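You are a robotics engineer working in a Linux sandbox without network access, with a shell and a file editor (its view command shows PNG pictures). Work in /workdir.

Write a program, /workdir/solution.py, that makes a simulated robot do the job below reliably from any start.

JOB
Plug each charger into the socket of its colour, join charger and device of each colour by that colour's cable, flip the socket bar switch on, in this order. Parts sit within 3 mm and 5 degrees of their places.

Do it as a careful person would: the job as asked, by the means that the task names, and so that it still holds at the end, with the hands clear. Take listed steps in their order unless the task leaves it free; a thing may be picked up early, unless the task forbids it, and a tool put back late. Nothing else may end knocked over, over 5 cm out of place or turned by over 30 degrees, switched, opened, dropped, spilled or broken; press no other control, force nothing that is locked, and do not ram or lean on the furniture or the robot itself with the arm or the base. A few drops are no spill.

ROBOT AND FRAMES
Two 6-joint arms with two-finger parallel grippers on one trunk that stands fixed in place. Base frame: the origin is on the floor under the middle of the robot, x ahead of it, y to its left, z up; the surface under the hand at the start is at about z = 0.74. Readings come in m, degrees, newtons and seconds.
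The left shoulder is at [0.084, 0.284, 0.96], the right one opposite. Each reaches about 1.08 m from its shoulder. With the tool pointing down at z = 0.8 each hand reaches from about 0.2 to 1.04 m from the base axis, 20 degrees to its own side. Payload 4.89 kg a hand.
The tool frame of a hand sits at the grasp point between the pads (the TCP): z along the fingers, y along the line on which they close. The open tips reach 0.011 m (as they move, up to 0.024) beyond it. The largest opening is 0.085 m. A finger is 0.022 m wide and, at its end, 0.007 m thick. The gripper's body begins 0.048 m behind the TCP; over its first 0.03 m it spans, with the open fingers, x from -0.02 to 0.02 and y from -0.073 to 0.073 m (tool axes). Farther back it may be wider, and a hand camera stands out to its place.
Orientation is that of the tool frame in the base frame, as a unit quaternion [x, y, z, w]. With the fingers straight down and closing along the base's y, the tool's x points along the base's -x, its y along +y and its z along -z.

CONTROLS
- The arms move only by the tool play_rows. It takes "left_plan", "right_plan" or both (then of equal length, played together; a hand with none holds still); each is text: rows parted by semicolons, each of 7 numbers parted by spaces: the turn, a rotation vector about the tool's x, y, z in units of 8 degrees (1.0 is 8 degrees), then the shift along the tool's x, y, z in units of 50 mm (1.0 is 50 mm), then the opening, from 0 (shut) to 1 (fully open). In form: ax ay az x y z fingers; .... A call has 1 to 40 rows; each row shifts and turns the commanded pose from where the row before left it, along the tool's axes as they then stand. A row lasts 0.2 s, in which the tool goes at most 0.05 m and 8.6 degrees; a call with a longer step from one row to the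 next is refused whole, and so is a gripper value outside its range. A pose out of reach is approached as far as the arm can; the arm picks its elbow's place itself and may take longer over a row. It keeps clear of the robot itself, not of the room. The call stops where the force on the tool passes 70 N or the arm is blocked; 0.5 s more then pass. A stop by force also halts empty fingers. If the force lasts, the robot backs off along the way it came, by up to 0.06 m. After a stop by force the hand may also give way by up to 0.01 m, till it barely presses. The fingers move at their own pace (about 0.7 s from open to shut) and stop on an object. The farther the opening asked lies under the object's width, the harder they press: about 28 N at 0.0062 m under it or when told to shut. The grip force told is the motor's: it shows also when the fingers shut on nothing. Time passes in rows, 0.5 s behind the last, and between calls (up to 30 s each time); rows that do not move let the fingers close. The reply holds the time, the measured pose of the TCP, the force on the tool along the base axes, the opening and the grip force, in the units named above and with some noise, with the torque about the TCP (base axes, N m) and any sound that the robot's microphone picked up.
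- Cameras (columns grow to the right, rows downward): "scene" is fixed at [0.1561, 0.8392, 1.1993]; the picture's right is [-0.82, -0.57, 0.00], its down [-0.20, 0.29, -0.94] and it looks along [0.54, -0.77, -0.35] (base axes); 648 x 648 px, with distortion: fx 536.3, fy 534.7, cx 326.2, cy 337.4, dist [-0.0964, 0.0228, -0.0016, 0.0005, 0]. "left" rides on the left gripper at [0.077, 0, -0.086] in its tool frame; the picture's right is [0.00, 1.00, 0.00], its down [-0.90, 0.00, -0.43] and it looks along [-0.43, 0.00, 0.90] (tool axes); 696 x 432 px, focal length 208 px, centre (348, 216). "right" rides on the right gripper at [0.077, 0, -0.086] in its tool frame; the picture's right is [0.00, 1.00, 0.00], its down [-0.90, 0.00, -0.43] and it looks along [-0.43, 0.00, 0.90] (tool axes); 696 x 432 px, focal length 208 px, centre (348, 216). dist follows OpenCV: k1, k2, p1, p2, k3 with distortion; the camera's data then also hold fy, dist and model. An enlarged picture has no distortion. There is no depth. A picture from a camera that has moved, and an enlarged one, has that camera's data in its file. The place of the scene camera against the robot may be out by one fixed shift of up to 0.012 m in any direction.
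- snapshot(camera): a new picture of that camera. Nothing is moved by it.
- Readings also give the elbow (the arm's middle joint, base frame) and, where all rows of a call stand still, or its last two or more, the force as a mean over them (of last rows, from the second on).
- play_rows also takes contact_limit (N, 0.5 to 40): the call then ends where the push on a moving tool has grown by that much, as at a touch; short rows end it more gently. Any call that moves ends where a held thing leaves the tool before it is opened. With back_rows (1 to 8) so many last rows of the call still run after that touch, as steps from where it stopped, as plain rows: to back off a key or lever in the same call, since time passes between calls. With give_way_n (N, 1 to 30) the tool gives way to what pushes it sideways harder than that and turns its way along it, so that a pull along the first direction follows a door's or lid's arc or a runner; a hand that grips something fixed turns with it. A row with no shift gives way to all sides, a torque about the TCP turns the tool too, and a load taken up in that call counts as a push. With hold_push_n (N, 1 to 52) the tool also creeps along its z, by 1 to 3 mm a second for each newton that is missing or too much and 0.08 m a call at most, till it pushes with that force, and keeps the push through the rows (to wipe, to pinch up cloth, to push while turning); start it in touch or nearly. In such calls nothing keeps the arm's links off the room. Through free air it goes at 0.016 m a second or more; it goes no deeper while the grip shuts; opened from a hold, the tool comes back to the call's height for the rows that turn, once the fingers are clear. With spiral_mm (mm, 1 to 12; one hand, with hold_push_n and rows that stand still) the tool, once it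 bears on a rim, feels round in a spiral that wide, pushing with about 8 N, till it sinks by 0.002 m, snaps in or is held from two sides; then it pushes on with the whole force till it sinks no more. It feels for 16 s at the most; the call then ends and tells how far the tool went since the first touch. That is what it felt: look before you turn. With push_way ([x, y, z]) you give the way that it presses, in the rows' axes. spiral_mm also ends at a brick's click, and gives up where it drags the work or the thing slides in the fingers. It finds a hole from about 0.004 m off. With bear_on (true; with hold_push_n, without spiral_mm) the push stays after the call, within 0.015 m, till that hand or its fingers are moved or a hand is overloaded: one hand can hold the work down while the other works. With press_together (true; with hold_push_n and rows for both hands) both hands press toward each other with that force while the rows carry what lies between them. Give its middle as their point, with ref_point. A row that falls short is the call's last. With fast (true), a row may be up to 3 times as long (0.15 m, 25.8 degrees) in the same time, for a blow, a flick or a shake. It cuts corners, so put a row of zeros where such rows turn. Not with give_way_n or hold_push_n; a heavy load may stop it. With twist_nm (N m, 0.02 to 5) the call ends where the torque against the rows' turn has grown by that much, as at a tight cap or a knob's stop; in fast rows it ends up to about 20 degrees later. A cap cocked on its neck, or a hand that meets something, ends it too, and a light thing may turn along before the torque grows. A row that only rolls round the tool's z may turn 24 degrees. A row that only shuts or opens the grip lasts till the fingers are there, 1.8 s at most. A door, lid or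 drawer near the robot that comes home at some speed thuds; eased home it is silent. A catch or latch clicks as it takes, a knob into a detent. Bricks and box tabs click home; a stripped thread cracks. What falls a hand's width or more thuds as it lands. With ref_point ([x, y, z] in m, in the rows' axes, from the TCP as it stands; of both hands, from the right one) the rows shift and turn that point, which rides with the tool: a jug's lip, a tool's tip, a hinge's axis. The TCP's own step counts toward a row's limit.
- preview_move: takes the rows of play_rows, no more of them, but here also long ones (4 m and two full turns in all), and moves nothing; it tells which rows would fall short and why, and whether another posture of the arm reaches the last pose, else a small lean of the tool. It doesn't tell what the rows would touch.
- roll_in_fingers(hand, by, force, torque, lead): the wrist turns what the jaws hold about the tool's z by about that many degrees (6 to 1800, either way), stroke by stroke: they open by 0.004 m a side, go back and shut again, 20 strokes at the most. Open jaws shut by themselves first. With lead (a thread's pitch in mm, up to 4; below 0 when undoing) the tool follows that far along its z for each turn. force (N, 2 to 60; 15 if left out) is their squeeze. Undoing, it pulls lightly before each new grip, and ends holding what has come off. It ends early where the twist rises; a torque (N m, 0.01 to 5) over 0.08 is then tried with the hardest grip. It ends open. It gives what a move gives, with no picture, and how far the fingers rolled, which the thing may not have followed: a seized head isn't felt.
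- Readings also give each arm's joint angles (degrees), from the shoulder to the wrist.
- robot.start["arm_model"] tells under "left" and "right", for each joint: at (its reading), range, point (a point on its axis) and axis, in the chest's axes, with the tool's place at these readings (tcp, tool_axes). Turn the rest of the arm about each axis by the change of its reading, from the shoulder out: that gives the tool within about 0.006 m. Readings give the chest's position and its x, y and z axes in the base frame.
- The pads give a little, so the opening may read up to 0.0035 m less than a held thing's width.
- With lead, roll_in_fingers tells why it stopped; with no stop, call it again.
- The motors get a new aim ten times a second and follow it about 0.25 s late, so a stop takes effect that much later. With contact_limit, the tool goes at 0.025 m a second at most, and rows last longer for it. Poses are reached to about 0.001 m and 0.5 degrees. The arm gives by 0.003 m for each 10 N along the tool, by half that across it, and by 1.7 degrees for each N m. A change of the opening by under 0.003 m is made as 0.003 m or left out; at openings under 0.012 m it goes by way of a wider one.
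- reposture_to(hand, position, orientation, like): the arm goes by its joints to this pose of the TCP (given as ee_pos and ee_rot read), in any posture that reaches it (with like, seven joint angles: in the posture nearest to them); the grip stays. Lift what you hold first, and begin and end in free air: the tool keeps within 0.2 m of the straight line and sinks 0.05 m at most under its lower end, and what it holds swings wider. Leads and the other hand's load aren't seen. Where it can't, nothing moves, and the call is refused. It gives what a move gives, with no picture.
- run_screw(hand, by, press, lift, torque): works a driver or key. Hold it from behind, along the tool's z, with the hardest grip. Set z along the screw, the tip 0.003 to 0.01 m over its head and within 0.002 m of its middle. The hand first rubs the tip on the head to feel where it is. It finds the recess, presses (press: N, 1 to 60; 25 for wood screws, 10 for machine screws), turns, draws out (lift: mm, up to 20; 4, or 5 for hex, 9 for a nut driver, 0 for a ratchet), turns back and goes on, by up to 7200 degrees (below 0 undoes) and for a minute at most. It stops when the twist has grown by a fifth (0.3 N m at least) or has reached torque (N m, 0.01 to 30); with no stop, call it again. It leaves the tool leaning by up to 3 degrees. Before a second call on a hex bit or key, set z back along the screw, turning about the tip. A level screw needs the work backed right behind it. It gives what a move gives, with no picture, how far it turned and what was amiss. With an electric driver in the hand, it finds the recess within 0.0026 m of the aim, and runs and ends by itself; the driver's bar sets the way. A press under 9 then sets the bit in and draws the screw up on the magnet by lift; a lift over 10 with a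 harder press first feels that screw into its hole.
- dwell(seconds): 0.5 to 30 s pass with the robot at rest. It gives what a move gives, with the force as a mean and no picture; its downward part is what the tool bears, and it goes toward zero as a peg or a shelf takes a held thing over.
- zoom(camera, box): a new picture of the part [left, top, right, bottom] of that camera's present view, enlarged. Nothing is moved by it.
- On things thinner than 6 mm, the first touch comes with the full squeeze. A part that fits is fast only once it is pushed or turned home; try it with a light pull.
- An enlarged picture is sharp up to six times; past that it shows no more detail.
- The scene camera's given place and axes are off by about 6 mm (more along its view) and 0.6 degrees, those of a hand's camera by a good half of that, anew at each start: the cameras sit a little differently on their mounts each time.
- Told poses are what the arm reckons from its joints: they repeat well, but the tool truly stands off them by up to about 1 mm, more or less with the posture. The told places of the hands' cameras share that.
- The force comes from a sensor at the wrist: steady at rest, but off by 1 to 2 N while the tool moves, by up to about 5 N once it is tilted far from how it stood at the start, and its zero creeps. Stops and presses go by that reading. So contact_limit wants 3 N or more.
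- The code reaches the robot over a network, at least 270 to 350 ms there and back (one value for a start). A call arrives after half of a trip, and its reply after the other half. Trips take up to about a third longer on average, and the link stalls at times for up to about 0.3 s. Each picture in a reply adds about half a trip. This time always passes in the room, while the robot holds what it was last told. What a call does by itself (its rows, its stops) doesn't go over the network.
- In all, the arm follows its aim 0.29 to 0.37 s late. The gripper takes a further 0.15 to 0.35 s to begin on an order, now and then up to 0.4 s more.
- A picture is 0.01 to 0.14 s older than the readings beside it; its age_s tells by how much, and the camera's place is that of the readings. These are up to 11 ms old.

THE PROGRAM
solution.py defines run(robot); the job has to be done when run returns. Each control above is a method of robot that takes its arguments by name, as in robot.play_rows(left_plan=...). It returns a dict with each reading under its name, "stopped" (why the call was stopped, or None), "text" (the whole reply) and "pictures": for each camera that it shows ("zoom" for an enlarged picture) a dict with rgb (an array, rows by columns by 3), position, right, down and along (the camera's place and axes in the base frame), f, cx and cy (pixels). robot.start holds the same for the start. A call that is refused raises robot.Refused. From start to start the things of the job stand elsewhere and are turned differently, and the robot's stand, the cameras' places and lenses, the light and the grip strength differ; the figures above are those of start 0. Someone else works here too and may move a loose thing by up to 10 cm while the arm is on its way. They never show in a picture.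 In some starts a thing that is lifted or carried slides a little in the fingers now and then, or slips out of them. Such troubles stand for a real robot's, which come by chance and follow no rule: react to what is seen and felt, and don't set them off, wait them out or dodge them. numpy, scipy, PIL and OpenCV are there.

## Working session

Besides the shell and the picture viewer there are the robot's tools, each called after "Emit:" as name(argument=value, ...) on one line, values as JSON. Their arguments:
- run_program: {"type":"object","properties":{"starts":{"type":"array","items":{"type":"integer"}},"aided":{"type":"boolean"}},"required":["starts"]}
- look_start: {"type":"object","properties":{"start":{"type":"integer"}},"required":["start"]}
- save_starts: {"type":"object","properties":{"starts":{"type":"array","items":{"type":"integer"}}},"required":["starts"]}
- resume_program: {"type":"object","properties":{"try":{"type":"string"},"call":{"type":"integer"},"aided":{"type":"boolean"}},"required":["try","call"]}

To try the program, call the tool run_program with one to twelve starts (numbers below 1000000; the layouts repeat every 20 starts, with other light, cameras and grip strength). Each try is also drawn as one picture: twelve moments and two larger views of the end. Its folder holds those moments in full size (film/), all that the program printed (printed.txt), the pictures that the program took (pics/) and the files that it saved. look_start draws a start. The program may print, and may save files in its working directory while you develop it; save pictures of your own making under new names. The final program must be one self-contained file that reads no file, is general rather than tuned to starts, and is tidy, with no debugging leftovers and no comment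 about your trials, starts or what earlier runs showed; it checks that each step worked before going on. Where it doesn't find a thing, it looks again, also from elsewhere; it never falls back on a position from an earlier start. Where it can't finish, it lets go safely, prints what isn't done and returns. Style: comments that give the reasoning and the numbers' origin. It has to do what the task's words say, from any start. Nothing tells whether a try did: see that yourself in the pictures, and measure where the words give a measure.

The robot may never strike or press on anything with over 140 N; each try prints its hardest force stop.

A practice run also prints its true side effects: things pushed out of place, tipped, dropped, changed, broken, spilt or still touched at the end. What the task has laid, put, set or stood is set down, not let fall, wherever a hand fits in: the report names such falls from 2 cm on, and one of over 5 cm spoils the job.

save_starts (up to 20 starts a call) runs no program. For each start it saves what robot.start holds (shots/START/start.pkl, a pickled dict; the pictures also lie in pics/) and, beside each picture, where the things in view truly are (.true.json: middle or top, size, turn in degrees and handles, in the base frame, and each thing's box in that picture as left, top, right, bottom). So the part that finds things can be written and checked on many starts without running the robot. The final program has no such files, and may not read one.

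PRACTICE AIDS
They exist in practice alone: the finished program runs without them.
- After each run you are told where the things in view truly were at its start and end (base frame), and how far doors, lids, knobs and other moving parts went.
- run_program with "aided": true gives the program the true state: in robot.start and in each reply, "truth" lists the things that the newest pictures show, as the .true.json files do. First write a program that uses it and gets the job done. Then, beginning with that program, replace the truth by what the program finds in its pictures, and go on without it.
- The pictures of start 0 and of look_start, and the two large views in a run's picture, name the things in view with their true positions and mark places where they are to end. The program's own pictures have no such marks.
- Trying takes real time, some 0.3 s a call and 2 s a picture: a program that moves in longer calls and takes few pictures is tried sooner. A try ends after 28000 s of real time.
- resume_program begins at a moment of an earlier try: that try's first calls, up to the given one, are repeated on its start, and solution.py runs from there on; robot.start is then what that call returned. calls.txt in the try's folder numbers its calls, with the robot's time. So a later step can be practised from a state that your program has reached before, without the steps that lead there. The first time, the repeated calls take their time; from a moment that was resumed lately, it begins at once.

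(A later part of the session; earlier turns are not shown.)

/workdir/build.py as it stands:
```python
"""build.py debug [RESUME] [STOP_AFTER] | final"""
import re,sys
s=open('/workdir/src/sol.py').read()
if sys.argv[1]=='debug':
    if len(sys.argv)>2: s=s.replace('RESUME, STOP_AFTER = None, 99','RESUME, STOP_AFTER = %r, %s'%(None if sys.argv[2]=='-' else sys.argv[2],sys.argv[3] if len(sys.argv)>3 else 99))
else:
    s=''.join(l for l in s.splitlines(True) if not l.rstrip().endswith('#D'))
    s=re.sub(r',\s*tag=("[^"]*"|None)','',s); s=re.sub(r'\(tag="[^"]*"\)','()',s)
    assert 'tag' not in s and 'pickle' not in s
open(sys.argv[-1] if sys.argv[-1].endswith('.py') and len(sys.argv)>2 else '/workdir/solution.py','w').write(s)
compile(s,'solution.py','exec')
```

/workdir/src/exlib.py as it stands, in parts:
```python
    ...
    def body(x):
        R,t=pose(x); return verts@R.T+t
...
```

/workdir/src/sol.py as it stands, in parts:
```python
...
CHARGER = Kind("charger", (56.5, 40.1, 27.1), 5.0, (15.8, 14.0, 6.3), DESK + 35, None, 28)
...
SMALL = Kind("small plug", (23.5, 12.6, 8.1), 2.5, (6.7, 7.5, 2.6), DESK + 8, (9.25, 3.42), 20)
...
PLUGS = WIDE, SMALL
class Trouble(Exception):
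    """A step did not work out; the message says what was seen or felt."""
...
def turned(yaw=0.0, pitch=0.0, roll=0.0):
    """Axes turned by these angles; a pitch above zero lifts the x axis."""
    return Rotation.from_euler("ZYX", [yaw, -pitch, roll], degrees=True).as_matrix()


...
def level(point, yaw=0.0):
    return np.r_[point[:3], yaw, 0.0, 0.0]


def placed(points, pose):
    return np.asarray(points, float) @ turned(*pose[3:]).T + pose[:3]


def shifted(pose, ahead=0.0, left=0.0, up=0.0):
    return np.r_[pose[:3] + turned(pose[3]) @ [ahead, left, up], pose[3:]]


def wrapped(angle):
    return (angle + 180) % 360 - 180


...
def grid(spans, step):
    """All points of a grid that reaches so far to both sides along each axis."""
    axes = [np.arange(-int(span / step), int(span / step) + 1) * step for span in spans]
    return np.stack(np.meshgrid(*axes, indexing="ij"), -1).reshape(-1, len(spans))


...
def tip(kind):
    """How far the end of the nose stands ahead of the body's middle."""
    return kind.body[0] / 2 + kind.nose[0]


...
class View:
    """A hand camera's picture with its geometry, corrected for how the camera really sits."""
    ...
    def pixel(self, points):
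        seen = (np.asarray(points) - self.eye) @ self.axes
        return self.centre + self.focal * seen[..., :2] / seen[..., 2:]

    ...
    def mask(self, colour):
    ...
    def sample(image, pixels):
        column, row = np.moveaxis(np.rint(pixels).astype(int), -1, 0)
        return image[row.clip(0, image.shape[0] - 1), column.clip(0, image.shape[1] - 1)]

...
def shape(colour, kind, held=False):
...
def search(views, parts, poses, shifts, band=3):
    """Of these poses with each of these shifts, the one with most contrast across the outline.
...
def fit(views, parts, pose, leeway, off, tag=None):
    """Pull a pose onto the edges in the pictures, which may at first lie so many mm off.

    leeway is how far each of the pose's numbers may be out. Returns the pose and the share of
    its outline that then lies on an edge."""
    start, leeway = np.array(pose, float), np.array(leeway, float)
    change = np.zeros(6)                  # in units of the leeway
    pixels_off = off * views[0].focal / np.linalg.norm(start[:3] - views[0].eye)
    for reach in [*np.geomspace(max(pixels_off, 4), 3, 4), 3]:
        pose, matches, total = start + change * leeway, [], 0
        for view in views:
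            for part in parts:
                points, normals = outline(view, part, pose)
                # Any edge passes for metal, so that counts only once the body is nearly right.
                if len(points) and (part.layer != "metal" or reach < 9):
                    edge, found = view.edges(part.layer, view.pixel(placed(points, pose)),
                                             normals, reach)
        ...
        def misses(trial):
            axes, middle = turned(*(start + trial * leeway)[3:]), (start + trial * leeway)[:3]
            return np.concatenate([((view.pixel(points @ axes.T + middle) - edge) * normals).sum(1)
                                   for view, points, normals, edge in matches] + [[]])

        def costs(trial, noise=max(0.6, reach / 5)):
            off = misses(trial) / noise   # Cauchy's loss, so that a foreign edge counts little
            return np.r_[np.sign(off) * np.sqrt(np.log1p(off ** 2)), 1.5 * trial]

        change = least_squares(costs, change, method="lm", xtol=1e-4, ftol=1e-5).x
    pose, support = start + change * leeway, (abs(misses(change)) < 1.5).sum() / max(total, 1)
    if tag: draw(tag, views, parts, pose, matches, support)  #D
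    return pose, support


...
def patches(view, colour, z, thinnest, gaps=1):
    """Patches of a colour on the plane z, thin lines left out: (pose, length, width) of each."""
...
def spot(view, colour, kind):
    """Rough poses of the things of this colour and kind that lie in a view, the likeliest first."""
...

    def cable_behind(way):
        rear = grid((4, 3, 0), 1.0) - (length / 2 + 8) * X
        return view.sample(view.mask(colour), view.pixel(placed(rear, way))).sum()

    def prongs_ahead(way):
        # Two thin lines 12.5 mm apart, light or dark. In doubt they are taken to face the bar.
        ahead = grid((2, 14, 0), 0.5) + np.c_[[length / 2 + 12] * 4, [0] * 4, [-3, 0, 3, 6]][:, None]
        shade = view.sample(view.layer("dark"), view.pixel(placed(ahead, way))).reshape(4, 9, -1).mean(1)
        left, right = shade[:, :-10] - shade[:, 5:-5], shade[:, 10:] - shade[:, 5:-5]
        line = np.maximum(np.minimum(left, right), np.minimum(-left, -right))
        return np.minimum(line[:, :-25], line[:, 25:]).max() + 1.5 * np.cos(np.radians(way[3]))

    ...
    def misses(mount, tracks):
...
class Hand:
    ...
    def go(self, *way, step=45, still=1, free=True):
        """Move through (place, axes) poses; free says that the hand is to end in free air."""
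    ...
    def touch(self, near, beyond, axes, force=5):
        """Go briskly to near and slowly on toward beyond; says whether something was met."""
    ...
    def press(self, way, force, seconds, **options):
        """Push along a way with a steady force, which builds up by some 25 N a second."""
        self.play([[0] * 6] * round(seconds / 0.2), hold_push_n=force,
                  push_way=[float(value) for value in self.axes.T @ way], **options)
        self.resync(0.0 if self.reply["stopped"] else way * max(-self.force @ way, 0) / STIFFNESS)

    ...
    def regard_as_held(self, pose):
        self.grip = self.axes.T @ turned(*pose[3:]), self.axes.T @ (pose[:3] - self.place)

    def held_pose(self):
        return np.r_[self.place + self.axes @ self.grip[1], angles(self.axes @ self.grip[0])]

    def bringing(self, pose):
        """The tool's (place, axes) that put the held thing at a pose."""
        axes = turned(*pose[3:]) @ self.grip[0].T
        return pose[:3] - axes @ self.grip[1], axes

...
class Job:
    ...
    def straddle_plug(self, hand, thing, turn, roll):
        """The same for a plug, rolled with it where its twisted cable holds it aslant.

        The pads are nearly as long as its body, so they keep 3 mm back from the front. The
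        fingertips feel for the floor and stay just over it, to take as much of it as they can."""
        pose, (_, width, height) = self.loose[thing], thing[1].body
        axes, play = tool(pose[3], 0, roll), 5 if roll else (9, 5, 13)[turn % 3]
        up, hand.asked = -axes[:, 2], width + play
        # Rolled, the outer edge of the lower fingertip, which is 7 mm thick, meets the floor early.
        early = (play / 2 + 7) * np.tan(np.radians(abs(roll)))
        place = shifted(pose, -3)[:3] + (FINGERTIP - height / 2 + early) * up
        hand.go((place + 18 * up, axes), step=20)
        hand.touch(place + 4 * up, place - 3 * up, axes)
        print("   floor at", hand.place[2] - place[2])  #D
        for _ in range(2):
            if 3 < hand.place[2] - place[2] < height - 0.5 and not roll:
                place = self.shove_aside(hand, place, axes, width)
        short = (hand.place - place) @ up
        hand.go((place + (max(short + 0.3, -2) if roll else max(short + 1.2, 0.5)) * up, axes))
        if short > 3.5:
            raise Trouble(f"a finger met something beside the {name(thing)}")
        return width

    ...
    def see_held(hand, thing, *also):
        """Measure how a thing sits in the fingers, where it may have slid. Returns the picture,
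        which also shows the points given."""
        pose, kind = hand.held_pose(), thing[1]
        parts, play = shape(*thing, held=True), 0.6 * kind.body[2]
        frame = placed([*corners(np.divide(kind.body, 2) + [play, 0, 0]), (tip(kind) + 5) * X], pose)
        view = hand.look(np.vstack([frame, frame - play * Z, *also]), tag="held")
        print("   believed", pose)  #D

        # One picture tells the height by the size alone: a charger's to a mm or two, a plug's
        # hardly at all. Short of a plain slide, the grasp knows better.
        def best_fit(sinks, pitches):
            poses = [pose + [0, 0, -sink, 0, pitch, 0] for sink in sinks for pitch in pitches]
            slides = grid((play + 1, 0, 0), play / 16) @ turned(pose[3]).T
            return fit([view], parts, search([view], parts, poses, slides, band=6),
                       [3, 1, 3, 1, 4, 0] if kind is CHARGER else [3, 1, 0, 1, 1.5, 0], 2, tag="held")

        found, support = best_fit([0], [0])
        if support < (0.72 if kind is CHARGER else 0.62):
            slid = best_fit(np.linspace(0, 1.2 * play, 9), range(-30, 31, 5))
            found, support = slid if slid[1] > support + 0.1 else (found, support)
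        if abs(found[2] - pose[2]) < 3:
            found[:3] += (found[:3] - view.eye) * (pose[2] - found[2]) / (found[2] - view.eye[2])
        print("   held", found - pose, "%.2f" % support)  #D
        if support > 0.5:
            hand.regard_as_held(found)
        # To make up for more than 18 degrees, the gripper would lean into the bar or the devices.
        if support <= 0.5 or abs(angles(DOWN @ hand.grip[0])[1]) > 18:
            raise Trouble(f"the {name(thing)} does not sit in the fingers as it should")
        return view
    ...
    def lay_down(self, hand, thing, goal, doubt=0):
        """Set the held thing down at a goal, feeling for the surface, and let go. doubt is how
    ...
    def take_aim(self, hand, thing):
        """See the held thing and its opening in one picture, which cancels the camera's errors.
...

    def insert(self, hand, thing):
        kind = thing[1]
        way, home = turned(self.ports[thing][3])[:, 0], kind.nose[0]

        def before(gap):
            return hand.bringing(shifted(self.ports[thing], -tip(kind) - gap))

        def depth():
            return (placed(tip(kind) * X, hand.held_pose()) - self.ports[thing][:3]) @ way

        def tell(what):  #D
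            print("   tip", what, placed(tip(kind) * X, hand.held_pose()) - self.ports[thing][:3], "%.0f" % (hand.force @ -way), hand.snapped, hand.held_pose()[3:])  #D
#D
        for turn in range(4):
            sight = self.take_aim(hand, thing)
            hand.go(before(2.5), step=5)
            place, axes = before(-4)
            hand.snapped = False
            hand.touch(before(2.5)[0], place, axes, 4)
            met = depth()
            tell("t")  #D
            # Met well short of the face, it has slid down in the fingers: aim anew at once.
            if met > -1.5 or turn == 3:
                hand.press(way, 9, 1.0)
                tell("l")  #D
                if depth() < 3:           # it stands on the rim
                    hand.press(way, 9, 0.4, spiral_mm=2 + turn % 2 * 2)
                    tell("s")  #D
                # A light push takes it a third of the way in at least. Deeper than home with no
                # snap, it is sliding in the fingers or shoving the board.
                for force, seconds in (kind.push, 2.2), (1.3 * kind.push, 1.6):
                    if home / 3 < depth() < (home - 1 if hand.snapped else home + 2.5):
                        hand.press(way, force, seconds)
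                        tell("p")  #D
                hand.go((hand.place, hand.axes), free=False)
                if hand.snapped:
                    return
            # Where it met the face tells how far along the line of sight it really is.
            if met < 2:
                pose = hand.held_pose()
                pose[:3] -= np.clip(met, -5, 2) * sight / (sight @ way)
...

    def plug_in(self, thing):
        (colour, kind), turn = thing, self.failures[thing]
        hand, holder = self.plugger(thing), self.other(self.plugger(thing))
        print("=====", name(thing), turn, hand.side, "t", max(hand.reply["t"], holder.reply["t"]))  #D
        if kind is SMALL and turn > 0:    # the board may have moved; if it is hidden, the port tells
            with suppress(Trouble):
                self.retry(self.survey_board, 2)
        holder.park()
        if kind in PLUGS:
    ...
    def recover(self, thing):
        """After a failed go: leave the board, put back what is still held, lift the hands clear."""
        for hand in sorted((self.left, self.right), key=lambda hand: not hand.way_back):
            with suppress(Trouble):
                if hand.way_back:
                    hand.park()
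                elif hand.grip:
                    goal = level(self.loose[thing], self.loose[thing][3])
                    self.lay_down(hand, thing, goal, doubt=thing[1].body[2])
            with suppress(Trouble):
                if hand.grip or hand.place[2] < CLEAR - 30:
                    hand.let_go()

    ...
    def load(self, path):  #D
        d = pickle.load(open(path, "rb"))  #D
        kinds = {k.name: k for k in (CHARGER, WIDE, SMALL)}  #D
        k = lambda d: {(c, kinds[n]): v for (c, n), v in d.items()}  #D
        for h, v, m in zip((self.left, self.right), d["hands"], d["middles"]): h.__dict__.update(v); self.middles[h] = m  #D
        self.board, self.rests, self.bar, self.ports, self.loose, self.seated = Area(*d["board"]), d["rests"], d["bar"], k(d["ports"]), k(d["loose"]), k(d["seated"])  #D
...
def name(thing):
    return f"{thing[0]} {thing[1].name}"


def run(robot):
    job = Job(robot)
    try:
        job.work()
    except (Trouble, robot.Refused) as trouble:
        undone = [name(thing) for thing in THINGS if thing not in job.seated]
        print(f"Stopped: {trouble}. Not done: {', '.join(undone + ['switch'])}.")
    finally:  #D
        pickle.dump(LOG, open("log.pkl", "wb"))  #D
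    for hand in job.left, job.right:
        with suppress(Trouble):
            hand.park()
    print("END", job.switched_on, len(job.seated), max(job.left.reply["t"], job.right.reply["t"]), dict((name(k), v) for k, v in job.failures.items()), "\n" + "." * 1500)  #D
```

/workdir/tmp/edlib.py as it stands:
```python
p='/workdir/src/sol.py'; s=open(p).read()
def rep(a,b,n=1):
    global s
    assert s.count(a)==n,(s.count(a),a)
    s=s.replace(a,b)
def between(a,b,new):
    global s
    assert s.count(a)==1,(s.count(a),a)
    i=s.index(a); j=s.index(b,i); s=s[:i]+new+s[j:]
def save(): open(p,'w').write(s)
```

```bash
cd /workdir && cat > tmp/ed38.py <<'E'
from edlib import *
rep('''    its outline that then lies on an edge."""''','''    its outline that then lies on an edge, to within 0.3 mm or 1.5 pixels."""''')
rep('''    pixels_off = off * views[0].focal / np.linalg.norm(start[:3] - views[0].eye)
    for reach in [*np.geomspace(max(pixels_off, 4), 3, 4), 3]:''','''    pixels_a_mm = views[0].focal / np.linalg.norm(start[:3] - views[0].eye)
    for reach in [*np.geomspace(max(off * pixels_a_mm, 4), 3, 4), 3]:''')
rep('''    pose, support = start + change * leeway, (abs(misses(change)) < 1.5).sum() / max(total, 1)
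''','''    pose = start + change * leeway
    support = (abs(misses(change)) < max(0.3 * pixels_a_mm, 1.5)).sum() / max(total, 1)
''')
between('    def cable_behind(way):','    def prongs_ahead','''    def cable_behind(way):
        # A line with none of its colour 6 mm to either side, unlike a plug that lies alongside.
        rear = grid((5, 10, 0), 1.0) - (length / 2 + 8) * X
        shown = view.sample(view.mask(colour), view.pixel(placed(rear, way))).reshape(11, 21).mean(0)
        return (shown[6:-6] - np.maximum(shown[:-12], shown[12:])).max()

''')
between('        # One picture tells the height by the size alone','        if abs(found[2] - pose[2]) < 3:','''        # One picture tells the height by the size alone: a charger's to a mm or two, a plug's
        # not at all. Short of a charger's plain slide, the grasp knows better.
        def best_fit(sinks, pitches):
            poses = [pose + [0, 0, -sink, 0, pitch, 0] for sink in sinks for pitch in pitches]
            slides = grid((play + 1, 0, 0), play / 16) @ turned(pose[3]).T
            return fit([view], parts, search([view], parts, poses, slides, band=6),
                       [3, 1, 3, 1, 4, 0] if kind is CHARGER else [3, 1, 0, 1, 1.5, 0], 2, tag="held")

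        found, support = best_fit([0], [0])
        if support < (0.72 if kind is CHARGER else 0.55):
            slid = best_fit(np.linspace(0, 1.2 * play, 9) if kind is CHARGER else [0], range(-30, 31, 5))
            found, support = slid if slid[1] > support + 0.1 else (found, support)
''')
between('    def insert(self, hand, thing):','    def plug_in(','''    def insert(self, hand, thing):
        """Push the held thing home. Where it stands on the face instead, that tells how far along
        the line of sight it really is, and the next go is aimed the better for it."""
        kind, stood = thing[1], None
        way, home = turned(self.ports[thing][3])[:, 0], kind.nose[0]

        def before(gap):
            return hand.bringing(shifted(self.ports[thing], -tip(kind) - gap))

        def nose(place, axes):
            return place + axes @ (hand.grip[1] + tip(kind) * hand.grip[0] @ X) - self.ports[thing][:3]

        def depth():
            return nose(hand.place, hand.axes) @ way

        def tell(what):  #D
            print("   tip", what, nose(hand.place, hand.axes), "%.0f" % (hand.force @ -way), hand.snapped, hand.held_pose()[3:])  #D
#D
        def entered():
            return depth() > max(met + 0.8, home / 5)

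        for turn in range(6):
            sight = self.take_aim(hand, thing)
            if stood and nose(*stood) @ way < 5:
                print("   face at %.1f" % (nose(*stood) @ way))  #D
                pose = hand.held_pose()
                pose[:3] -= max(nose(*stood) @ way, -5) * sight / (sight @ way)
                hand.regard_as_held(pose)
            hand.go(before(2.5), step=5)
            hand.snapped = False
            hand.touch(before(2.5)[0], *before(-6), 4)
            met = depth()
            tell("t")  #D
            if met > -3:                  # else it has slid in the fingers, and is far off
                hand.press(way, 9, 1.0)
                tell("l")  #D
                # Feeling round drags what a plug goes into, so there it waits for the second go.
                if not entered() and (turn > 0 or kind is CHARGER):
                    hand.press(way, 9, 0.4, spiral_mm=2 if turn < 3 else 4)
                    tell("s")  #D
                # A device gives a mm or two in its bay, so there only the full push tells.
                if entered() or kind is SMALL:
                    hand.press(way, kind.push, 2.2)
                    tell("p")  #D
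                # Deeper than home with no snap, it is sliding in the fingers or shoving the board.
                if entered() and depth() < (home - 1 if hand.snapped else home + 2.5):
                    hand.press(way, 1.3 * kind.push, 1.6)
                    tell("p")  #D
            stood = hand.place, hand.axes
            if hand.snapped:
                # What a plug has dragged off the line by more than a mm is taken back.
                aside = nose(*stood) - depth() * way
                dragged = aside * (1 - 1 / max(np.linalg.norm(aside), 1)) * (kind in PLUGS)
                hand.go((hand.place - dragged, hand.axes), step=3, free=False)
                return
            hand.go(stood, (hand.place - way * (max(depth(), 0) + 3), hand.axes), before(9), step=5)
        raise Trouble(f"the {name(thing)} does not go in")

''')
rep('''                    goal = level(self.loose[thing], self.loose[thing][3])
                    self.lay_down(hand, thing, goal, doubt=thing[1].body[2])
''','''                    # A plug goes back only a little: pushed far, its cable loops and rolls it over.
                    kind = thing[1]
                    goal = self.loose[thing] if kind is CHARGER else np.r_[
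                        shifted(hand.held_pose(), -50)[:2], kind.level, hand.held_pose()[3]]
                    self.lay_down(hand, thing, level(goal, goal[3]), doubt=kind.body[2])
''')
rep('''        hand.go((place + (max(short + 0.3, -2) if roll else max(short + 1.2, 0.5)) * up, axes))
        if short > 3.5:
            raise Trouble(f"a finger met something beside the {name(thing)}")
''','''        if short > 3.5:                   # opening as they bear on it, the fingers drag it aside
            hand.press(-Z, 6, 0.8)
            hand.asked += 24
            hand.press(-Z, 6, 1.2)
            raise Trouble(f"a finger met something beside the {name(thing)}")
        hand.go((place + (max(short + 0.3, -2) if roll else max(short + 1.2, 0.5)) * up, axes))
''')
save()
E
cd tmp && python3 ed38.py && cd .. && cat > t15.py <<'E'
import sys,pickle,glob,numpy as np,importlib
sys.path.insert(0,'src'); import sol, sol_023 as old
from multiprocessing import Pool
def one(d):
    L=pickle.load(open(d+'/log.pkl','rb')); out=[];n=0
    for k,l in enumerate(L[:135]):
        if l['tag'] not in('survey','lying'): continue
        if l['tag']=='lying' and k>0 and L[k-1]['tag']=='lying': continue
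        v=sol.View(l['pic'],l['offset'],l['mount'],l['cast'])
        for c in sol.COLOURS:
            for a,b in ((sol.WIDE,old.WIDE),(sol.SMALL,old.SMALL)):
                A=sol.spot(v,c,a);B=old.spot(v,c,b); n+=len(A)
                if len(A)!=len(B) or (A and abs(sol.wrapped(A[0][3]-B[0][3]))>10): out.append((d[-2:],k,l['tag'],c,a.name[0],[np.rint(p[[0,1,3]]).astype(int).tolist() for p in A],[np.rint(p[[0,1,3]]).astype(int).tolist() for p in B]))
    return n,out
with Pool(4) as p:
    for n,out in p.map(one,sorted(glob.glob('runs/023_*'))):
        print(n,len(out))
        for o in out[:5]: print('   ',*o)
E
nproc; timeout 560 python3 t15.py
```

```text
2
46 2
    22 15 survey red w [[664, 91, 90]] [[664, 91, 90], [954, 269, -4], [937, 269, -180]]
    22 15 survey red s [[704, 91, 90], [961, 270, 179], [936, 264, 90]] [[704, 91, 90]]
52 1
    23 24 survey red w [[613, 92, 90], [885, 262, 102]] [[613, 92, 90]]
44 3
    26 15 survey red s [[652, 142, 90], [885, 320, 90]] [[652, 142, 90]]
    26 29 survey red s [[652, 142, 90], [822, 11, -179]] [[652, 142, 90]]
    26 39 survey green s [[568, 142, 90]] [[568, 142, 90], [834, -194, -179]]
46 2
    27 96 survey red s [[772, -1, -180], [905, 300, 88]] [[764, -2, 0]]
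    27 96 survey yellow s [[864, 187, 96]] []
63 0
51 4
    30 39 survey yellow s [[945, 166, -4]] []
    30 100 survey purple s [[783, -75, 1]] []
    30 101 lying yellow w [] [[725, -271, 78]]
    30 108 survey red w [[998, 249, 92]] [[1008, 253, -189]]
40 1
    31 94 survey red s [[942, -2, 76]] [[942, -2, -105]]
115 67
    33 83 lying yellow w [[693, -282, 89]] []
    33 83 lying yellow s [[716, -280, 88]] []
    33 85 survey yellow w [[692, -280, 88]] [[711, -285, -6]]
    33 85 survey yellow s [[716, -281, 90]] [[696, -286, -177]]
    33 86 survey yellow w [[693, -280, 88]] [[711, -284, -6]]
39 0
43 0
42 2
    36 95 survey green w [] [[858, 224, -21]]
    36 95 survey green s [[864, 227, -101]] []
72 4
    38 105 survey purple s [] [[799, -74, -180]]
    38 122 survey red s [] [[610, 77, 148]]
    38 125 survey yellow s [[798, -290, -2]] [[802, -290, 178]]
    38 132 lying yellow s [[643, -175, 72]] [[641, -181, -107]]
```

```bash
cd /workdir && python3 - <<'E'
import sys,pickle,numpy as np,cv2
sys.path.insert(0,'src'); import sol
sol.DEBUG_FIND=True
L=pickle.load(open('runs/023_start30/log.pkl','rb')); l=L[101]
v=sol.View(l['pic'],l['offset'],l['mount'],l['cast'])
print(sol.spot(v,'yellow',sol.WIDE))
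for p,a,b in sol.patches(v,'yellow',748,9):
    print(p,a,b)
    for t in (0,180,90,270):
        way=sol.level(p,sol.wrapped(p[3]+t)); rear=sol.grid((5,10,0),1.0)-(23.5/2+8)*sol.X
        print(t,np.round(v.sample(v.mask('yellow'),v.pixel(sol.placed(rear,way))).reshape(11,21).mean(0),1))
cv2.imwrite('v/a.png',np.hstack([l['pic']['rgb'][...,::-1],np.dstack([v.mask('yellow')*255]*3).astype(np.uint8)]))
E
```

```text
   plug yellow [ 724.9 -271.1  748.   176.6    0.     0. ] 29.18657112121582 20.495712280273438 [('wide plug', array([ 728.6, -273.5,  747.7,  167.6,    0. ,    0. ]), np.float64(0.27)), ('small plug', array([ 728. , -275.2,  747.6,  167.8,    0. ,    0. ]), np.float64(0.32))]
[]
[ 724.9 -271.1  748.    86.6    0.     0. ] 29.18657112121582 20.495712280273438
0 [0.  0.  0.  0.1 0.3 0.4 0.5 0.7 0.9 0.9 1.  1.  1.  1.  1.  1.  0.4 0.  0.  0.  0. ]
180 [0.  0.  0.  0.  0.1 0.1 0.1 0.  0.  0.  0.  0.  0.  0.  0.  0.  0.  0.  0.  0.  0. ]
90 [0.  0.  0.  0.  0.  0.1 0.3 0.5 0.6 0.8 0.9 0.8 0.6 0.5 0.4 0.3 0.1 0.  0.  0.  0. ]
270 [0. 0. 0. 0. 0. 0. 0. 0. 0. 0. 0. 0. 0. 0. 0. 0. 0. 0. 0. 0. 0.]
[ 722.  -292.   748.   161.6    0.     0. ] 9.221921920776367 8.589465618133545
0 [0. 0. 0. 0. 0. 0. 0. 0. 0. 0. 0. 0. 0. 0. 0. 0. 0. 0. 0. 0. 0.]
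180 [0. 0. 0. 0. 0. 0. 0. 0. 0. 0. 0. 0. 0. 0. 0. 0. 0. 0. 0. 0. 0.]
90 [1.  1.  1.  1.  1.  1.  1.  1.  1.  1.  1.  1.  1.  1.  1.  0.5 0.3 0.5 0.6 0.7 0.8]
270 [0. 0. 0. 0. 0. 0. 0. 0. 1. 1. 1. 1. 1. 0. 0. 0. 0. 0. 0. 0. 0.]
```

View /workdir/v/a.png

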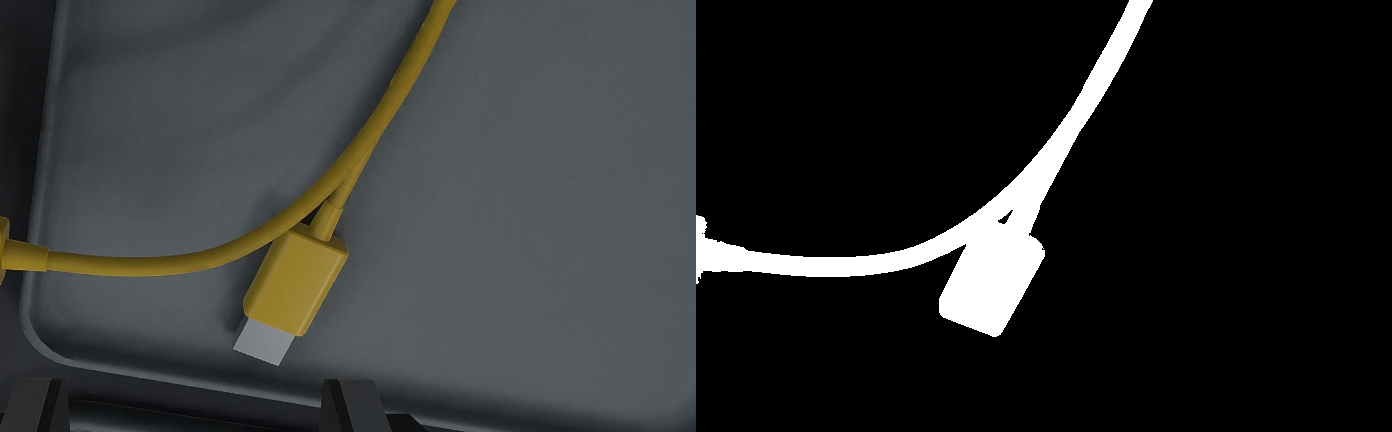

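```bash
cd /workdir && cat > tmp/ed39.py <<'E'
from edlib import *
between('    def cable_behind(way):','    def prongs_ahead','''    def cable_behind(way):
        rear = grid((4, 3, 0), 1.0) - (length / 2 + 8) * X
        return view.sample(view.mask(colour), view.pixel(placed(rear, way))).sum()

''')
between('        ways = [level(pose, wrapped(pose[3] + turn)) for turn in (0, 180, 90, 270)]','''        else:
            # A charger lies in its tray''','''        if plug:
            # The outline tells its kind and its line, the cable which way along that it points.
            ways = [max((level(pose, wrapped(pose[3] + turn + end)) for end in (0, 180)), key=cable_behind)
                    for turn in (0, 90)]
            pose, support, seen = max(((*fit([view], shape(colour, other), way, leeway, 4), other)
                                       for other in PLUGS for way in ways), key=lambda trial: trial[1])
            if seen is kind:
                found.append((pose, support))
''')
save()
E
cd tmp && python3 ed39.py && cd .. && sed -i 's/Pool(4)/Pool(2)/' t15.py && timeout 570 python3 t15.py | cut -c1-150
```

```text
45 3
    22 15 survey red w [[664, 91, 90], [937, 269, -180]] [[664, 91, 90], [954, 269, -4], [937, 269, -180]]
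    22 15 survey red s [[958, 265, 88], [704, 91, 90]] [[704, 91, 90]]
    22 97 survey yellow s [] [[923, 134, 93]]
52 1
    23 24 survey red w [[613, 92, 90], [885, 262, 102]] [[613, 92, 90]]
44 1
    26 15 survey red s [[652, 142, 90], [885, 320, 90]] [[652, 142, 90]]
45 1
    27 96 survey red s [[905, 300, 88], [764, -2, 0]] [[764, -2, 0]]
63 0
52 2
    30 39 survey yellow s [[945, 166, -4]] []
    30 91 survey yellow s [[756, -279, 90], [959, 205, -182]] [[756, -279, 90]]
40 0
117 62
    33 83 lying yellow w [[693, -282, 89]] []
    33 83 lying yellow s [[716, -280, 88]] []
    33 85 survey yellow w [[692, -280, 88]] [[711, -285, -6]]
    33 85 survey yellow s [[716, -281, 90]] [[696, -286, -177]]
    33 86 survey yellow w [[693, -280, 88]] [[711, -284, -6]]
39 0
43 0
42 0
74 3
    38 14 survey red s [[755, 92, 90]] [[755, 92, 90], [846, 55, -180]]
    38 90 survey purple s [[796, -77, 106]] []
    38 105 survey purple s [[794, -76, -90]] [[799, -74, -180]]
```

```bash
cd /workdir && sed -i 's/"\." \* 1500/"." * 2330/' src/sol.py && python3 build.py debug && timeout 500 python3 mock.py 100 -50 2>&1 | grep -v "^\.\.\." | tail -3
```

```text
   inspect yellow wide plug 1.00
END True 12 695.4 {} 
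301
```

Emit:
run_program(starts=[48,53,58,42,43,46,47,50,54,55,56,45])

```text
start 48: the program ran to its end; ended at 806 s after 386 calls; force stops 0; side effects: none; picture: runs/024_start48/film.png
truly, at the start (base frame, m): red charger middle [0.748, 0.347, 0.775], turned 177.0 degrees; green charger middle [0.743, 0.267, 0.775], turned 177.0 degrees; yellow charger middle [0.653, 0.353, 0.775], turned 177.0 degrees; purple charger middle [0.648, 0.273, 0.775], turned 177.0 degrees; red cable middle [0.684, -0.02, 0.746]; red wide plug middle [0.664, 0.144, 0.748], turned 91.0 degrees; red small plug middle [0.704, 0.143, 0.748], turned 88.0 degrees; green cable middle [0.6, -0.02, 0.746]; green wide plug middle [0.58, 0.144, 0.748], turned 91.0 degrees; green small plug middle [0.62, 0.143, 0.748], turned 87.0 degrees; yellow cable middle [0.684, -0.39, 0.746]; yellow wide plug middle [0.664, -0.226, 0.748], turned 91.0 degrees; yellow small plug middle [0.704, -0.227, 0.748], turned 89.0 degrees; purple cable middle [0.6, -0.39, 0.746]; purple wide plug middle [0.58, -0.226, 0.748], turned 91.0 degrees; purple small plug middle [0.62, -0.227, 0.748], turned 89.0 degrees
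truly, at the end (base frame, m): red charger middle [0.845, 0.412, 0.782], turned -85.0 degrees; green charger middle [0.845, 0.26, 0.782], turned 87.0 degrees; yellow charger middle [0.845, 0.184, 0.782], turned 58.0 degrees; purple charger middle [0.845, 0.336, 0.781], turned -20.0 degrees; red cable middle [0.642, 0.252, 0.763]; red wide plug middle [0.798, 0.412, 0.782], turned 76.0 degrees; red small plug middle [0.739, 0.055, 0.775], turned 2.0 degrees; green cable middle [0.653, 0.085, 0.762]; green wide plug middle [0.799, 0.26, 0.782], turned 79.0 degrees; green small plug middle [0.744, -0.133, 0.775], turned 69.0 degrees; yellow cable middle [0.653, -0.039, 0.767]; yellow wide plug middle [0.798, 0.184, 0.781], turned -41.0 degrees; yellow small plug middle [0.745, -0.228, 0.782], turned 3.0 degrees; purple cable middle [0.638, 0.142, 0.764]; purple wide plug middle [0.798, 0.336, 0.781], turned -2.0 degrees; purple small plug middle [0.743, -0.04, 0.785], turned -1.0 degrees
s asked; the commanded pose now lies on the row's line, as far along as the tool got"]
   fit 99 rocker [889.  298.7 820.6   0.3  -6.8   0. ] 0.99
END True 12 805.4 {} 
...........................................................................................................................................................................................................................................................................................................................................................................................................................................................................................................................................................................................................................................................................................................................................................................................................................................................................................................................................................................................................................................................................................................................................................................................................................................................................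...............................................................................................................................................................................................................................................................................................................................................................................................................................................................................................................................................................................................................................................................................................................................................................................................................................................................................................................................................................................................................................................................................................................................................

start 53: the program ran to its end; ended at 717 s after 302 calls; force stops 0; side effects: none; picture: runs/024_start53/film.png
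truly, at the start (base frame, m): red charger middle [0.714, 0.306, 0.775], turned -177.0 degrees; green charger middle [0.718, 0.226, 0.775], turned -177.0 degrees; yellow charger middle [0.619, 0.301, 0.775], turned -177.0 degrees; purple charger middle [0.623, 0.221, 0.775], turned -177.0 degrees; red cable middle [0.684, -0.07, 0.746]; red wide plug middle [0.664, 0.094, 0.748], turned 91.0 degrees; red small plug middle [0.704, 0.093, 0.748], turned 88.0 degrees; green cable middle [0.6, -0.07, 0.746]; green wide plug middle [0.58, 0.094, 0.748], turned 91.0 degrees; green small plug middle [0.62, 0.093, 0.748], turned 87.0 degrees; yellow cable middle [0.684, -0.44, 0.746]; yellow wide plug middle [0.664, -0.276, 0.748], turned 91.0 degrees; yellow small plug middle [0.704, -0.277, 0.748], turned 89.0 degrees; purple cable middle [0.6, -0.44, 0.746]; purple wide plug middle [0.58, -0.276, 0.748], turned 91.0 degrees; purple small plug middle [0.62, -0.277, 0.748], turned 89.0 degrees
truly, at the end (base frame, m): red charger middle [0.845, 0.362, 0.782], turned 86.0 degrees; green charger middle [0.845, 0.21, 0.782], turned 99.0 degrees; yellow charger middle [0.619, 0.301, 0.775], turned -176.0 degrees; purple charger middle [0.845, 0.286, 0.782], turned -159.0 degrees; red cable middle [0.684, -0.07, 0.746]; red wide plug middle [0.664, 0.094, 0.748], turned 91.0 degrees; red small plug middle [0.704, 0.093, 0.748], turned 88.0 degrees; green cable middle [0.6, -0.07, 0.746]; green wide plug middle [0.58, 0.094, 0.748], turned 91.0 degrees; green small plug middle [0.62, 0.093, 0.748], turned 87.0 degrees; yellow cable middle [0.684, -0.44, 0.746]; yellow wide plug middle [0.664, -0.276, 0.748], turned 91.0 degrees; yellow small plug middle [0.704, -0.277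, 0.748], turned 89.0 degrees; purple cable middle [0.6, -0.44, 0.746]; purple wide plug middle [0.58, -0.276, 0.748], turned 91.0 degrees; purple small plug middle [0.62, -0.277, 0.748], turned 89.0 degrees
w wide plug, green wide plug, purple wide plug, red small plug, yellow small plug, green small plug, purple small plug, switch.
END False 3 716.5 {'yellow charger': 7} 
.......................................................................................................................................................................................................................................................................................................................................................................................................................................................................................................................................................................................................................................................................................................................................................................................................................................................................................................................................................................................................................................................................................................................................................................................................................................................................................................................................................................................................................................................................................................................................................................................................................................................................................................................................................................................................................................................................................................................................................................................................................................................................................................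...................................................................................................................................................................................................................................................................................................................

start 58: the program ran to its end; ended at 953 s after 432 calls; force stops 0; side effects: none; picture: runs/024_start58/film.png
truly, at the start (base frame, m): red charger middle [0.829, 0.291, 0.775], turned 171.0 degrees; green charger middle [0.817, 0.212, 0.775], turned 171.0 degrees; yellow charger middle [0.735, 0.306, 0.775], turned 171.0 degrees; purple charger middle [0.723, 0.227, 0.775], turned 171.0 degrees; red cable middle [0.734, -0.07, 0.746]; red wide plug middle [0.714, 0.094, 0.748], turned 91.0 degrees; red small plug middle [0.754, 0.093, 0.748], turned 88.0 degrees; green cable middle [0.65, -0.07, 0.746]; green wide plug middle [0.63, 0.094, 0.748], turned 91.0 degrees; green small plug middle [0.67, 0.093, 0.748], turned 87.0 degrees; yellow cable middle [0.734, -0.44, 0.746]; yellow wide plug middle [0.714, -0.276, 0.748], turned 91.0 degrees; yellow small plug middle [0.754, -0.277, 0.748], turned 89.0 degrees; purple cable middle [0.65, -0.44, 0.746]; purple wide plug middle [0.63, -0.276, 0.748], turned 91.0 degrees; purple small plug middle [0.67, -0.277, 0.748], turned 89.0 degrees
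truly, at the end (base frame, m): red charger middle [0.895, 0.362, 0.781], turned -46.0 degrees; green charger middle [0.895, 0.21, 0.782], turned -81.0 degrees; yellow charger middle [0.895, 0.134, 0.781], turned 0.0 degrees; purple charger middle [0.895, 0.286, 0.781], turned 9.0 degrees; red cable middle [0.688, 0.2, 0.76]; red wide plug middle [0.848, 0.362, 0.781], turned -10.0 degrees; red small plug middle [0.792, 0.008, 0.775], turned 0.0 degrees; green cable middle [0.701, 0.028, 0.761]; green wide plug middle [0.848, 0.21, 0.781], turned -34.0 degrees; green small plug middle [0.793, -0.181, 0.775], turned 7.0 degrees; yellow cable middle [0.695, -0.07, 0.761]; yellow wide plug middle [0.848, 0.134, 0.779], turned -2.0 degrees; yellow small plug middle [0.79, -0.276, 0.782], turned 11.0 degrees; purple cable middle [0.69, 0.097, 0.763]; purple wide plug middle [0.848, 0.286, 0.78], turned 2.0 degrees; purple small plug middle [0.793, -0.087, 0.785], turned 9.0 degrees
e, as far along as the tool got"]
   fit 108 rocker [938.9 247.8 820.7   0.   -6.2   0. ] 0.96
   missed left [ 330.  420. 1010.] [ 1.1 -1.2  1.8]
END True 12 953.0 {} 
....................................................................................................................................................................................................................................................................................................................................................................................................................................................................................................................................................................................................................................................................................................................................................................................................................................................................................................................................................................................................................................................................................................................................................................................................................................................................................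......................................................................................................................................................................................................................................................................................................................................................................................................................................................................................................................................................................................................................................................................................................................................................................................................................................................................................................................................................................................................................................................................................................................................

start 42: the program ran to its end; ended at 953 s after 463 calls; force stops 0; side effects: none; picture: runs/024_start42/film.png
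truly, at the start (base frame, m): red charger middle [0.752, 0.306, 0.775], turned -179.0 degrees; green charger middle [0.754, 0.226, 0.775], turned -179.0 degrees; yellow charger middle [0.657, 0.303, 0.775], turned -179.0 degrees; purple charger middle [0.659, 0.223, 0.775], turned -179.0 degrees; red cable middle [0.684, -0.07, 0.746]; red wide plug middle [0.664, 0.094, 0.748], turned 91.0 degrees; red small plug middle [0.704, 0.093, 0.748], turned 88.0 degrees; green cable middle [0.6, -0.07, 0.746]; green wide plug middle [0.58, 0.094, 0.748], turned 91.0 degrees; green small plug middle [0.62, 0.093, 0.748], turned 87.0 degrees; yellow cable middle [0.684, -0.44, 0.746]; yellow wide plug middle [0.664, -0.276, 0.748], turned 91.0 degrees; yellow small plug middle [0.704, -0.277, 0.748], turned 89.0 degrees; purple cable middle [0.6, -0.44, 0.746]; purple wide plug middle [0.58, -0.276, 0.748], turned 91.0 degrees; purple small plug middle [0.62, -0.277, 0.748], turned 89.0 degrees
truly, at the end (base frame, m): red charger middle [0.845, 0.362, 0.781], turned 0.0 degrees; green charger middle [0.845, 0.21, 0.781], turned -54.0 degrees; yellow charger middle [0.845, 0.134, 0.782], turned 54.0 degrees; purple charger middle [0.845, 0.286, 0.782], turned -15.0 degrees; red cable middle [0.642, 0.203, 0.763]; red wide plug middle [0.798, 0.362, 0.781], turned 9.0 degrees; red small plug middle [0.747, 0.008, 0.775], turned -2.0 degrees; green cable middle [0.657, 0.035, 0.762]; green wide plug middle [0.798, 0.21, 0.781], turned -25.0 degrees; green small plug middle [0.747, -0.182, 0.775], turned 80.0 degrees; yellow cable middle [0.65, -0.083, 0.765]; yellow wide plug middle [0.798, 0.134, 0.781], turned 127.0 degrees; yellow small plug middle [0.745, -0.276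, 0.782], turned 57.0 degrees; purple cable middle [0.64, 0.092, 0.764]; purple wide plug middle [0.798, 0.286, 0.781], turned -131.0 degrees; purple small plug middle [0.747, -0.087, 0.785], turned 11.0 degrees
ed pose now lies on the row's line, as far along as the tool got"]
   fit 121 rocker [888.4 247.3 821.7  -0.1  -6.5   0. ] 0.98
END True 12 953.1 {'purple charger': 4} 
...................................................................................................................................................................................................................................................................................................................................................................................................................................................................................................................................................................................................................................................................................................................................................................................................................................................................................................................................................................................................................................................................................................................................................................................................................................................................................................................................................................................................................................................................................................................................................................................................................................................................................................................................................................................................................................................................................................................................................................................................................................................................................................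.......................................................................................................................................................................................................................................................................................................................

start 43: the program ran to its end; ended at 906 s after 418 calls; force stops 0; side effects: none; picture: runs/024_start43/film.png
truly, at the start (base frame, m): red charger middle [0.664, 0.311, 0.775], turned -179.0 degrees; green charger middle [0.666, 0.231, 0.775], turned -179.0 degrees; yellow charger middle [0.569, 0.31, 0.775], turned -179.0 degrees; purple charger middle [0.571, 0.23, 0.775], turned -179.0 degrees; red cable middle [0.634, -0.07, 0.746]; red wide plug middle [0.614, 0.094, 0.748], turned 91.0 degrees; red small plug middle [0.654, 0.093, 0.748], turned 88.0 degrees; green cable middle [0.55, -0.07, 0.746]; green wide plug middle [0.53, 0.094, 0.748], turned 91.0 degrees; green small plug middle [0.57, 0.093, 0.748], turned 87.0 degrees; yellow cable middle [0.634, -0.44, 0.746]; yellow wide plug middle [0.614, -0.276, 0.748], turned 91.0 degrees; yellow small plug middle [0.654, -0.277, 0.748], turned 89.0 degrees; purple cable middle [0.55, -0.44, 0.746]; purple wide plug middle [0.53, -0.276, 0.748], turned 91.0 degrees; purple small plug middle [0.57, -0.277, 0.748], turned 89.0 degrees
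truly, at the end (base frame, m): red charger middle [0.795, 0.362, 0.782], turned -2.0 degrees; green charger middle [0.795, 0.21, 0.781], turned -62.0 degrees; yellow charger middle [0.795, 0.134, 0.782], turned -63.0 degrees; purple charger middle [0.795, 0.286, 0.781], turned -38.0 degrees; red cable middle [0.591, 0.202, 0.764]; red wide plug middle [0.748, 0.362, 0.781], turned -10.0 degrees; red small plug middle [0.693, 0.007, 0.775], turned 20.0 degrees; green cable middle [0.605, 0.036, 0.762]; green wide plug middle [0.748, 0.21, 0.781], turned -56.0 degrees; green small plug middle [0.695, -0.183, 0.775], turned 17.0 degrees; yellow cable middle [0.6, -0.082, 0.764]; yellow wide plug middle [0.748, 0.134, 0.781], turned 6.0 degrees; yellow small plug middle [0.694, -0.277, 0.782], turned 16.0 degrees; purple cable middle [0.588, 0.092, 0.764]; purple wide plug middle [0.748, 0.286, 0.78], turned -41.0 degrees; purple small plug middle [0.695, -0.089, 0.785], turned 13.0 degrees
 asked; the commanded pose now lies on the row's line, as far along as the tool got"]
   fit 105 rocker [838.4 247.9 824.2  -0.   -6.7   0. ] 0.99
END True 12 905.5 {} 
.........................................................................................................................................................................................................................................................................................................................................................................................................................................................................................................................................................................................................................................................................................................................................................................................................................................................................................................................................................................................................................................................................................................................................................................................................................................................................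.................................................................................................................................................................................................................................................................................................................................................................................................................................................................................................................................................................................................................................................................................................................................................................................................................................................................................................................................................................................................................................................................................................................................................

start 46: the program ran to its end; ended at 862 s after 412 calls; force stops 0; side effects: none; picture: runs/024_start46/film.png
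truly, at the start (base frame, m): red charger middle [0.671, 0.353, 0.775], turned 180.0 degrees; green charger middle [0.671, 0.273, 0.775], turned 180.0 degrees; yellow charger middle [0.576, 0.354, 0.775], turned 180.0 degrees; purple charger middle [0.576, 0.274, 0.775], turned 180.0 degrees; red cable middle [0.634, -0.02, 0.746]; red wide plug middle [0.614, 0.144, 0.748], turned 91.0 degrees; red small plug middle [0.654, 0.143, 0.748], turned 88.0 degrees; green cable middle [0.55, -0.02, 0.746]; green wide plug middle [0.53, 0.144, 0.748], turned 91.0 degrees; green small plug middle [0.57, 0.143, 0.748], turned 87.0 degrees; yellow cable middle [0.634, -0.39, 0.746]; yellow wide plug middle [0.614, -0.226, 0.748], turned 91.0 degrees; yellow small plug middle [0.654, -0.227, 0.748], turned 89.0 degrees; purple cable middle [0.55, -0.39, 0.746]; purple wide plug middle [0.53, -0.226, 0.748], turned 91.0 degrees; purple small plug middle [0.57, -0.227, 0.748], turned 89.0 degrees
truly, at the end (base frame, m): red charger middle [0.795, 0.412, 0.781], turned 1.0 degrees; green charger middle [0.795, 0.26, 0.781], turned -2.0 degrees; yellow charger middle [0.795, 0.184, 0.781], turned -49.0 degrees; purple charger middle [0.795, 0.336, 0.781], turned -44.0 degrees; red cable middle [0.591, 0.251, 0.763]; red wide plug middle [0.748, 0.412, 0.78], turned -3.0 degrees; red small plug middle [0.693, 0.054, 0.775], turned 1.0 degrees; green cable middle [0.607, 0.081, 0.762]; green wide plug middle [0.748, 0.26, 0.78], turned -5.0 degrees; green small plug middle [0.7, -0.135, 0.775], turned 56.0 degrees; yellow cable middle [0.607, -0.04, 0.766]; yellow wide plug middle [0.748, 0.184, 0.781], turned -23.0 degrees; yellow small plug middle [0.703, -0.23, 0.782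], turned -1.0 degrees; purple cable middle [0.59, 0.141, 0.764]; purple wide plug middle [0.748, 0.336, 0.781], turned -33.0 degrees; purple small plug middle [0.697, -0.042, 0.785], turned 15.0 degrees
pose now lies on the row's line, as far along as the tool got"]
   fit 105 rocker [837.8 297.1 818.8   0.3  -6.7   0. ] 0.97
END True 12 861.9 {'yellow small plug': 1} 
...........................................................................................................................................................................................................................................................................................................................................................................................................................................................................................................................................................................................................................................................................................................................................................................................................................................................................................................................................................................................................................................................................................................................................................................................................................................................................................................................................................................................................................................................................................................................................................................................................................................................................................................................................................................................................................................................................................................................................................................................................................................................................................................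...............................................................................................................................................................................................................................................................................................................

start 47: the program ran to its end; ended at 858 s after 405 calls; force stops 0; side effects: none; picture: runs/024_start47/film.png
truly, at the start (base frame, m): red charger middle [0.708, 0.341, 0.775], turned 167.0 degrees; green charger middle [0.69, 0.263, 0.775], turned 167.0 degrees; yellow charger middle [0.615, 0.362, 0.775], turned 167.0 degrees; purple charger middle [0.597, 0.284, 0.775], turned 167.0 degrees; red cable middle [0.634, -0.02, 0.746]; red wide plug middle [0.614, 0.144, 0.748], turned 91.0 degrees; red small plug middle [0.654, 0.143, 0.748], turned 88.0 degrees; green cable middle [0.55, -0.02, 0.746]; green wide plug middle [0.53, 0.144, 0.748], turned 91.0 degrees; green small plug middle [0.57, 0.143, 0.748], turned 87.0 degrees; yellow cable middle [0.634, -0.39, 0.746]; yellow wide plug middle [0.614, -0.226, 0.748], turned 91.0 degrees; yellow small plug middle [0.654, -0.227, 0.748], turned 89.0 degrees; purple cable middle [0.55, -0.39, 0.746]; purple wide plug middle [0.53, -0.226, 0.748], turned 91.0 degrees; purple small plug middle [0.57, -0.227, 0.748], turned 89.0 degrees
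truly, at the end (base frame, m): red charger middle [0.795, 0.412, 0.782], turned 47.0 degrees; green charger middle [0.794, 0.26, 0.781], turned -17.0 degrees; yellow charger middle [0.795, 0.184, 0.781], turned -44.0 degrees; purple charger middle [0.795, 0.336, 0.781], turned -15.0 degrees; red cable middle [0.592, 0.255, 0.762]; red wide plug middle [0.748, 0.412, 0.781], turned -52.0 degrees; red small plug middle [0.693, 0.058, 0.775], turned -27.0 degrees; green cable middle [0.604, 0.087, 0.761]; green wide plug middle [0.748, 0.26, 0.779], turned -14.0 degrees; green small plug middle [0.694, -0.132, 0.775], turned 75.0 degrees; yellow cable middle [0.601, -0.036, 0.766]; yellow wide plug middle [0.748, 0.184, 0.78], turned -32.0 degrees; yellow small plug middle [0.693, -0.226, 0.782], turned 1.0 degrees; purple cable middle [0.588, 0.143, 0.764]; purple wide plug middle [0.748, 0.336, 0.781], turned 12.0 degrees; purple small plug middle [0.694, -0.038, 0.785], turned -4.0 degrees
 asked; the commanded pose now lies on the row's line, as far along as the tool got"]
   fit 102 rocker [838.2 297.9 821.9   0.1  -6.7   0. ] 0.98
END True 12 858.2 {} 
......................................................................................................................................................................................................................................................................................................................................................................................................................................................................................................................................................................................................................................................................................................................................................................................................................................................................................................................................................................................................................................................................................................................................................................................................................................................................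....................................................................................................................................................................................................................................................................................................................................................................................................................................................................................................................................................................................................................................................................................................................................................................................................................................................................................................................................................................................................................................................................................................................................................

start 50: the program ran to its end; ended at 900 s after 435 calls; force stops 0; side effects: none; picture: runs/024_start50/film.png
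truly, at the start (base frame, m): red charger middle [0.823, 0.279, 0.775], turned 178.0 degrees; green charger middle [0.82, 0.199, 0.775], turned 178.0 degrees; yellow charger middle [0.728, 0.282, 0.775], turned 178.0 degrees; purple charger middle [0.725, 0.202, 0.775], turned 178.0 degrees; red cable middle [0.734, -0.07, 0.746]; red wide plug middle [0.714, 0.094, 0.748], turned 91.0 degrees; red small plug middle [0.754, 0.093, 0.748], turned 88.0 degrees; green cable middle [0.65, -0.07, 0.746]; green wide plug middle [0.63, 0.094, 0.748], turned 91.0 degrees; green small plug middle [0.67, 0.093, 0.748], turned 87.0 degrees; yellow cable middle [0.734, -0.44, 0.746]; yellow wide plug middle [0.714, -0.276, 0.748], turned 91.0 degrees; yellow small plug middle [0.754, -0.277, 0.748], turned 89.0 degrees; purple cable middle [0.65, -0.44, 0.746]; purple wide plug middle [0.63, -0.276, 0.748], turned 91.0 degrees; purple small plug middle [0.67, -0.277, 0.748], turned 89.0 degrees
truly, at the end (base frame, m): red charger middle [0.895, 0.362, 0.781], turned 43.0 degrees; green charger middle [0.895, 0.21, 0.781], turned 8.0 degrees; yellow charger middle [0.895, 0.134, 0.781], turned -22.0 degrees; purple charger middle [0.895, 0.286, 0.781], turned 0.0 degrees; red cable middle [0.688, 0.201, 0.761]; red wide plug middle [0.848, 0.362, 0.781], turned -9.0 degrees; red small plug middle [0.794, 0.008, 0.775], turned 24.0 degrees; green cable middle [0.701, 0.028, 0.762]; green wide plug middle [0.848, 0.21, 0.781], turned -2.0 degrees; green small plug middle [0.792, -0.181, 0.775], turned 78.0 degrees; yellow cable middle [0.695, -0.069, 0.761]; yellow wide plug middle [0.848, 0.134, 0.779], turned -30.0 degrees; yellow small plug middle [0.789, -0.276, 0.782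], turned 24.0 degrees; purple cable middle [0.689, 0.098, 0.762]; purple wide plug middle [0.848, 0.286, 0.779], turned 5.0 degrees; purple small plug middle [0.793, -0.087, 0.785], turned -3.0 degrees
ed pose now lies on the row's line, as far along as the tool got"]
   fit 109 rocker [938.2 248.2 822.    0.   -6.9   0. ] 0.98
END True 12 900.0 {'purple charger': 1} 
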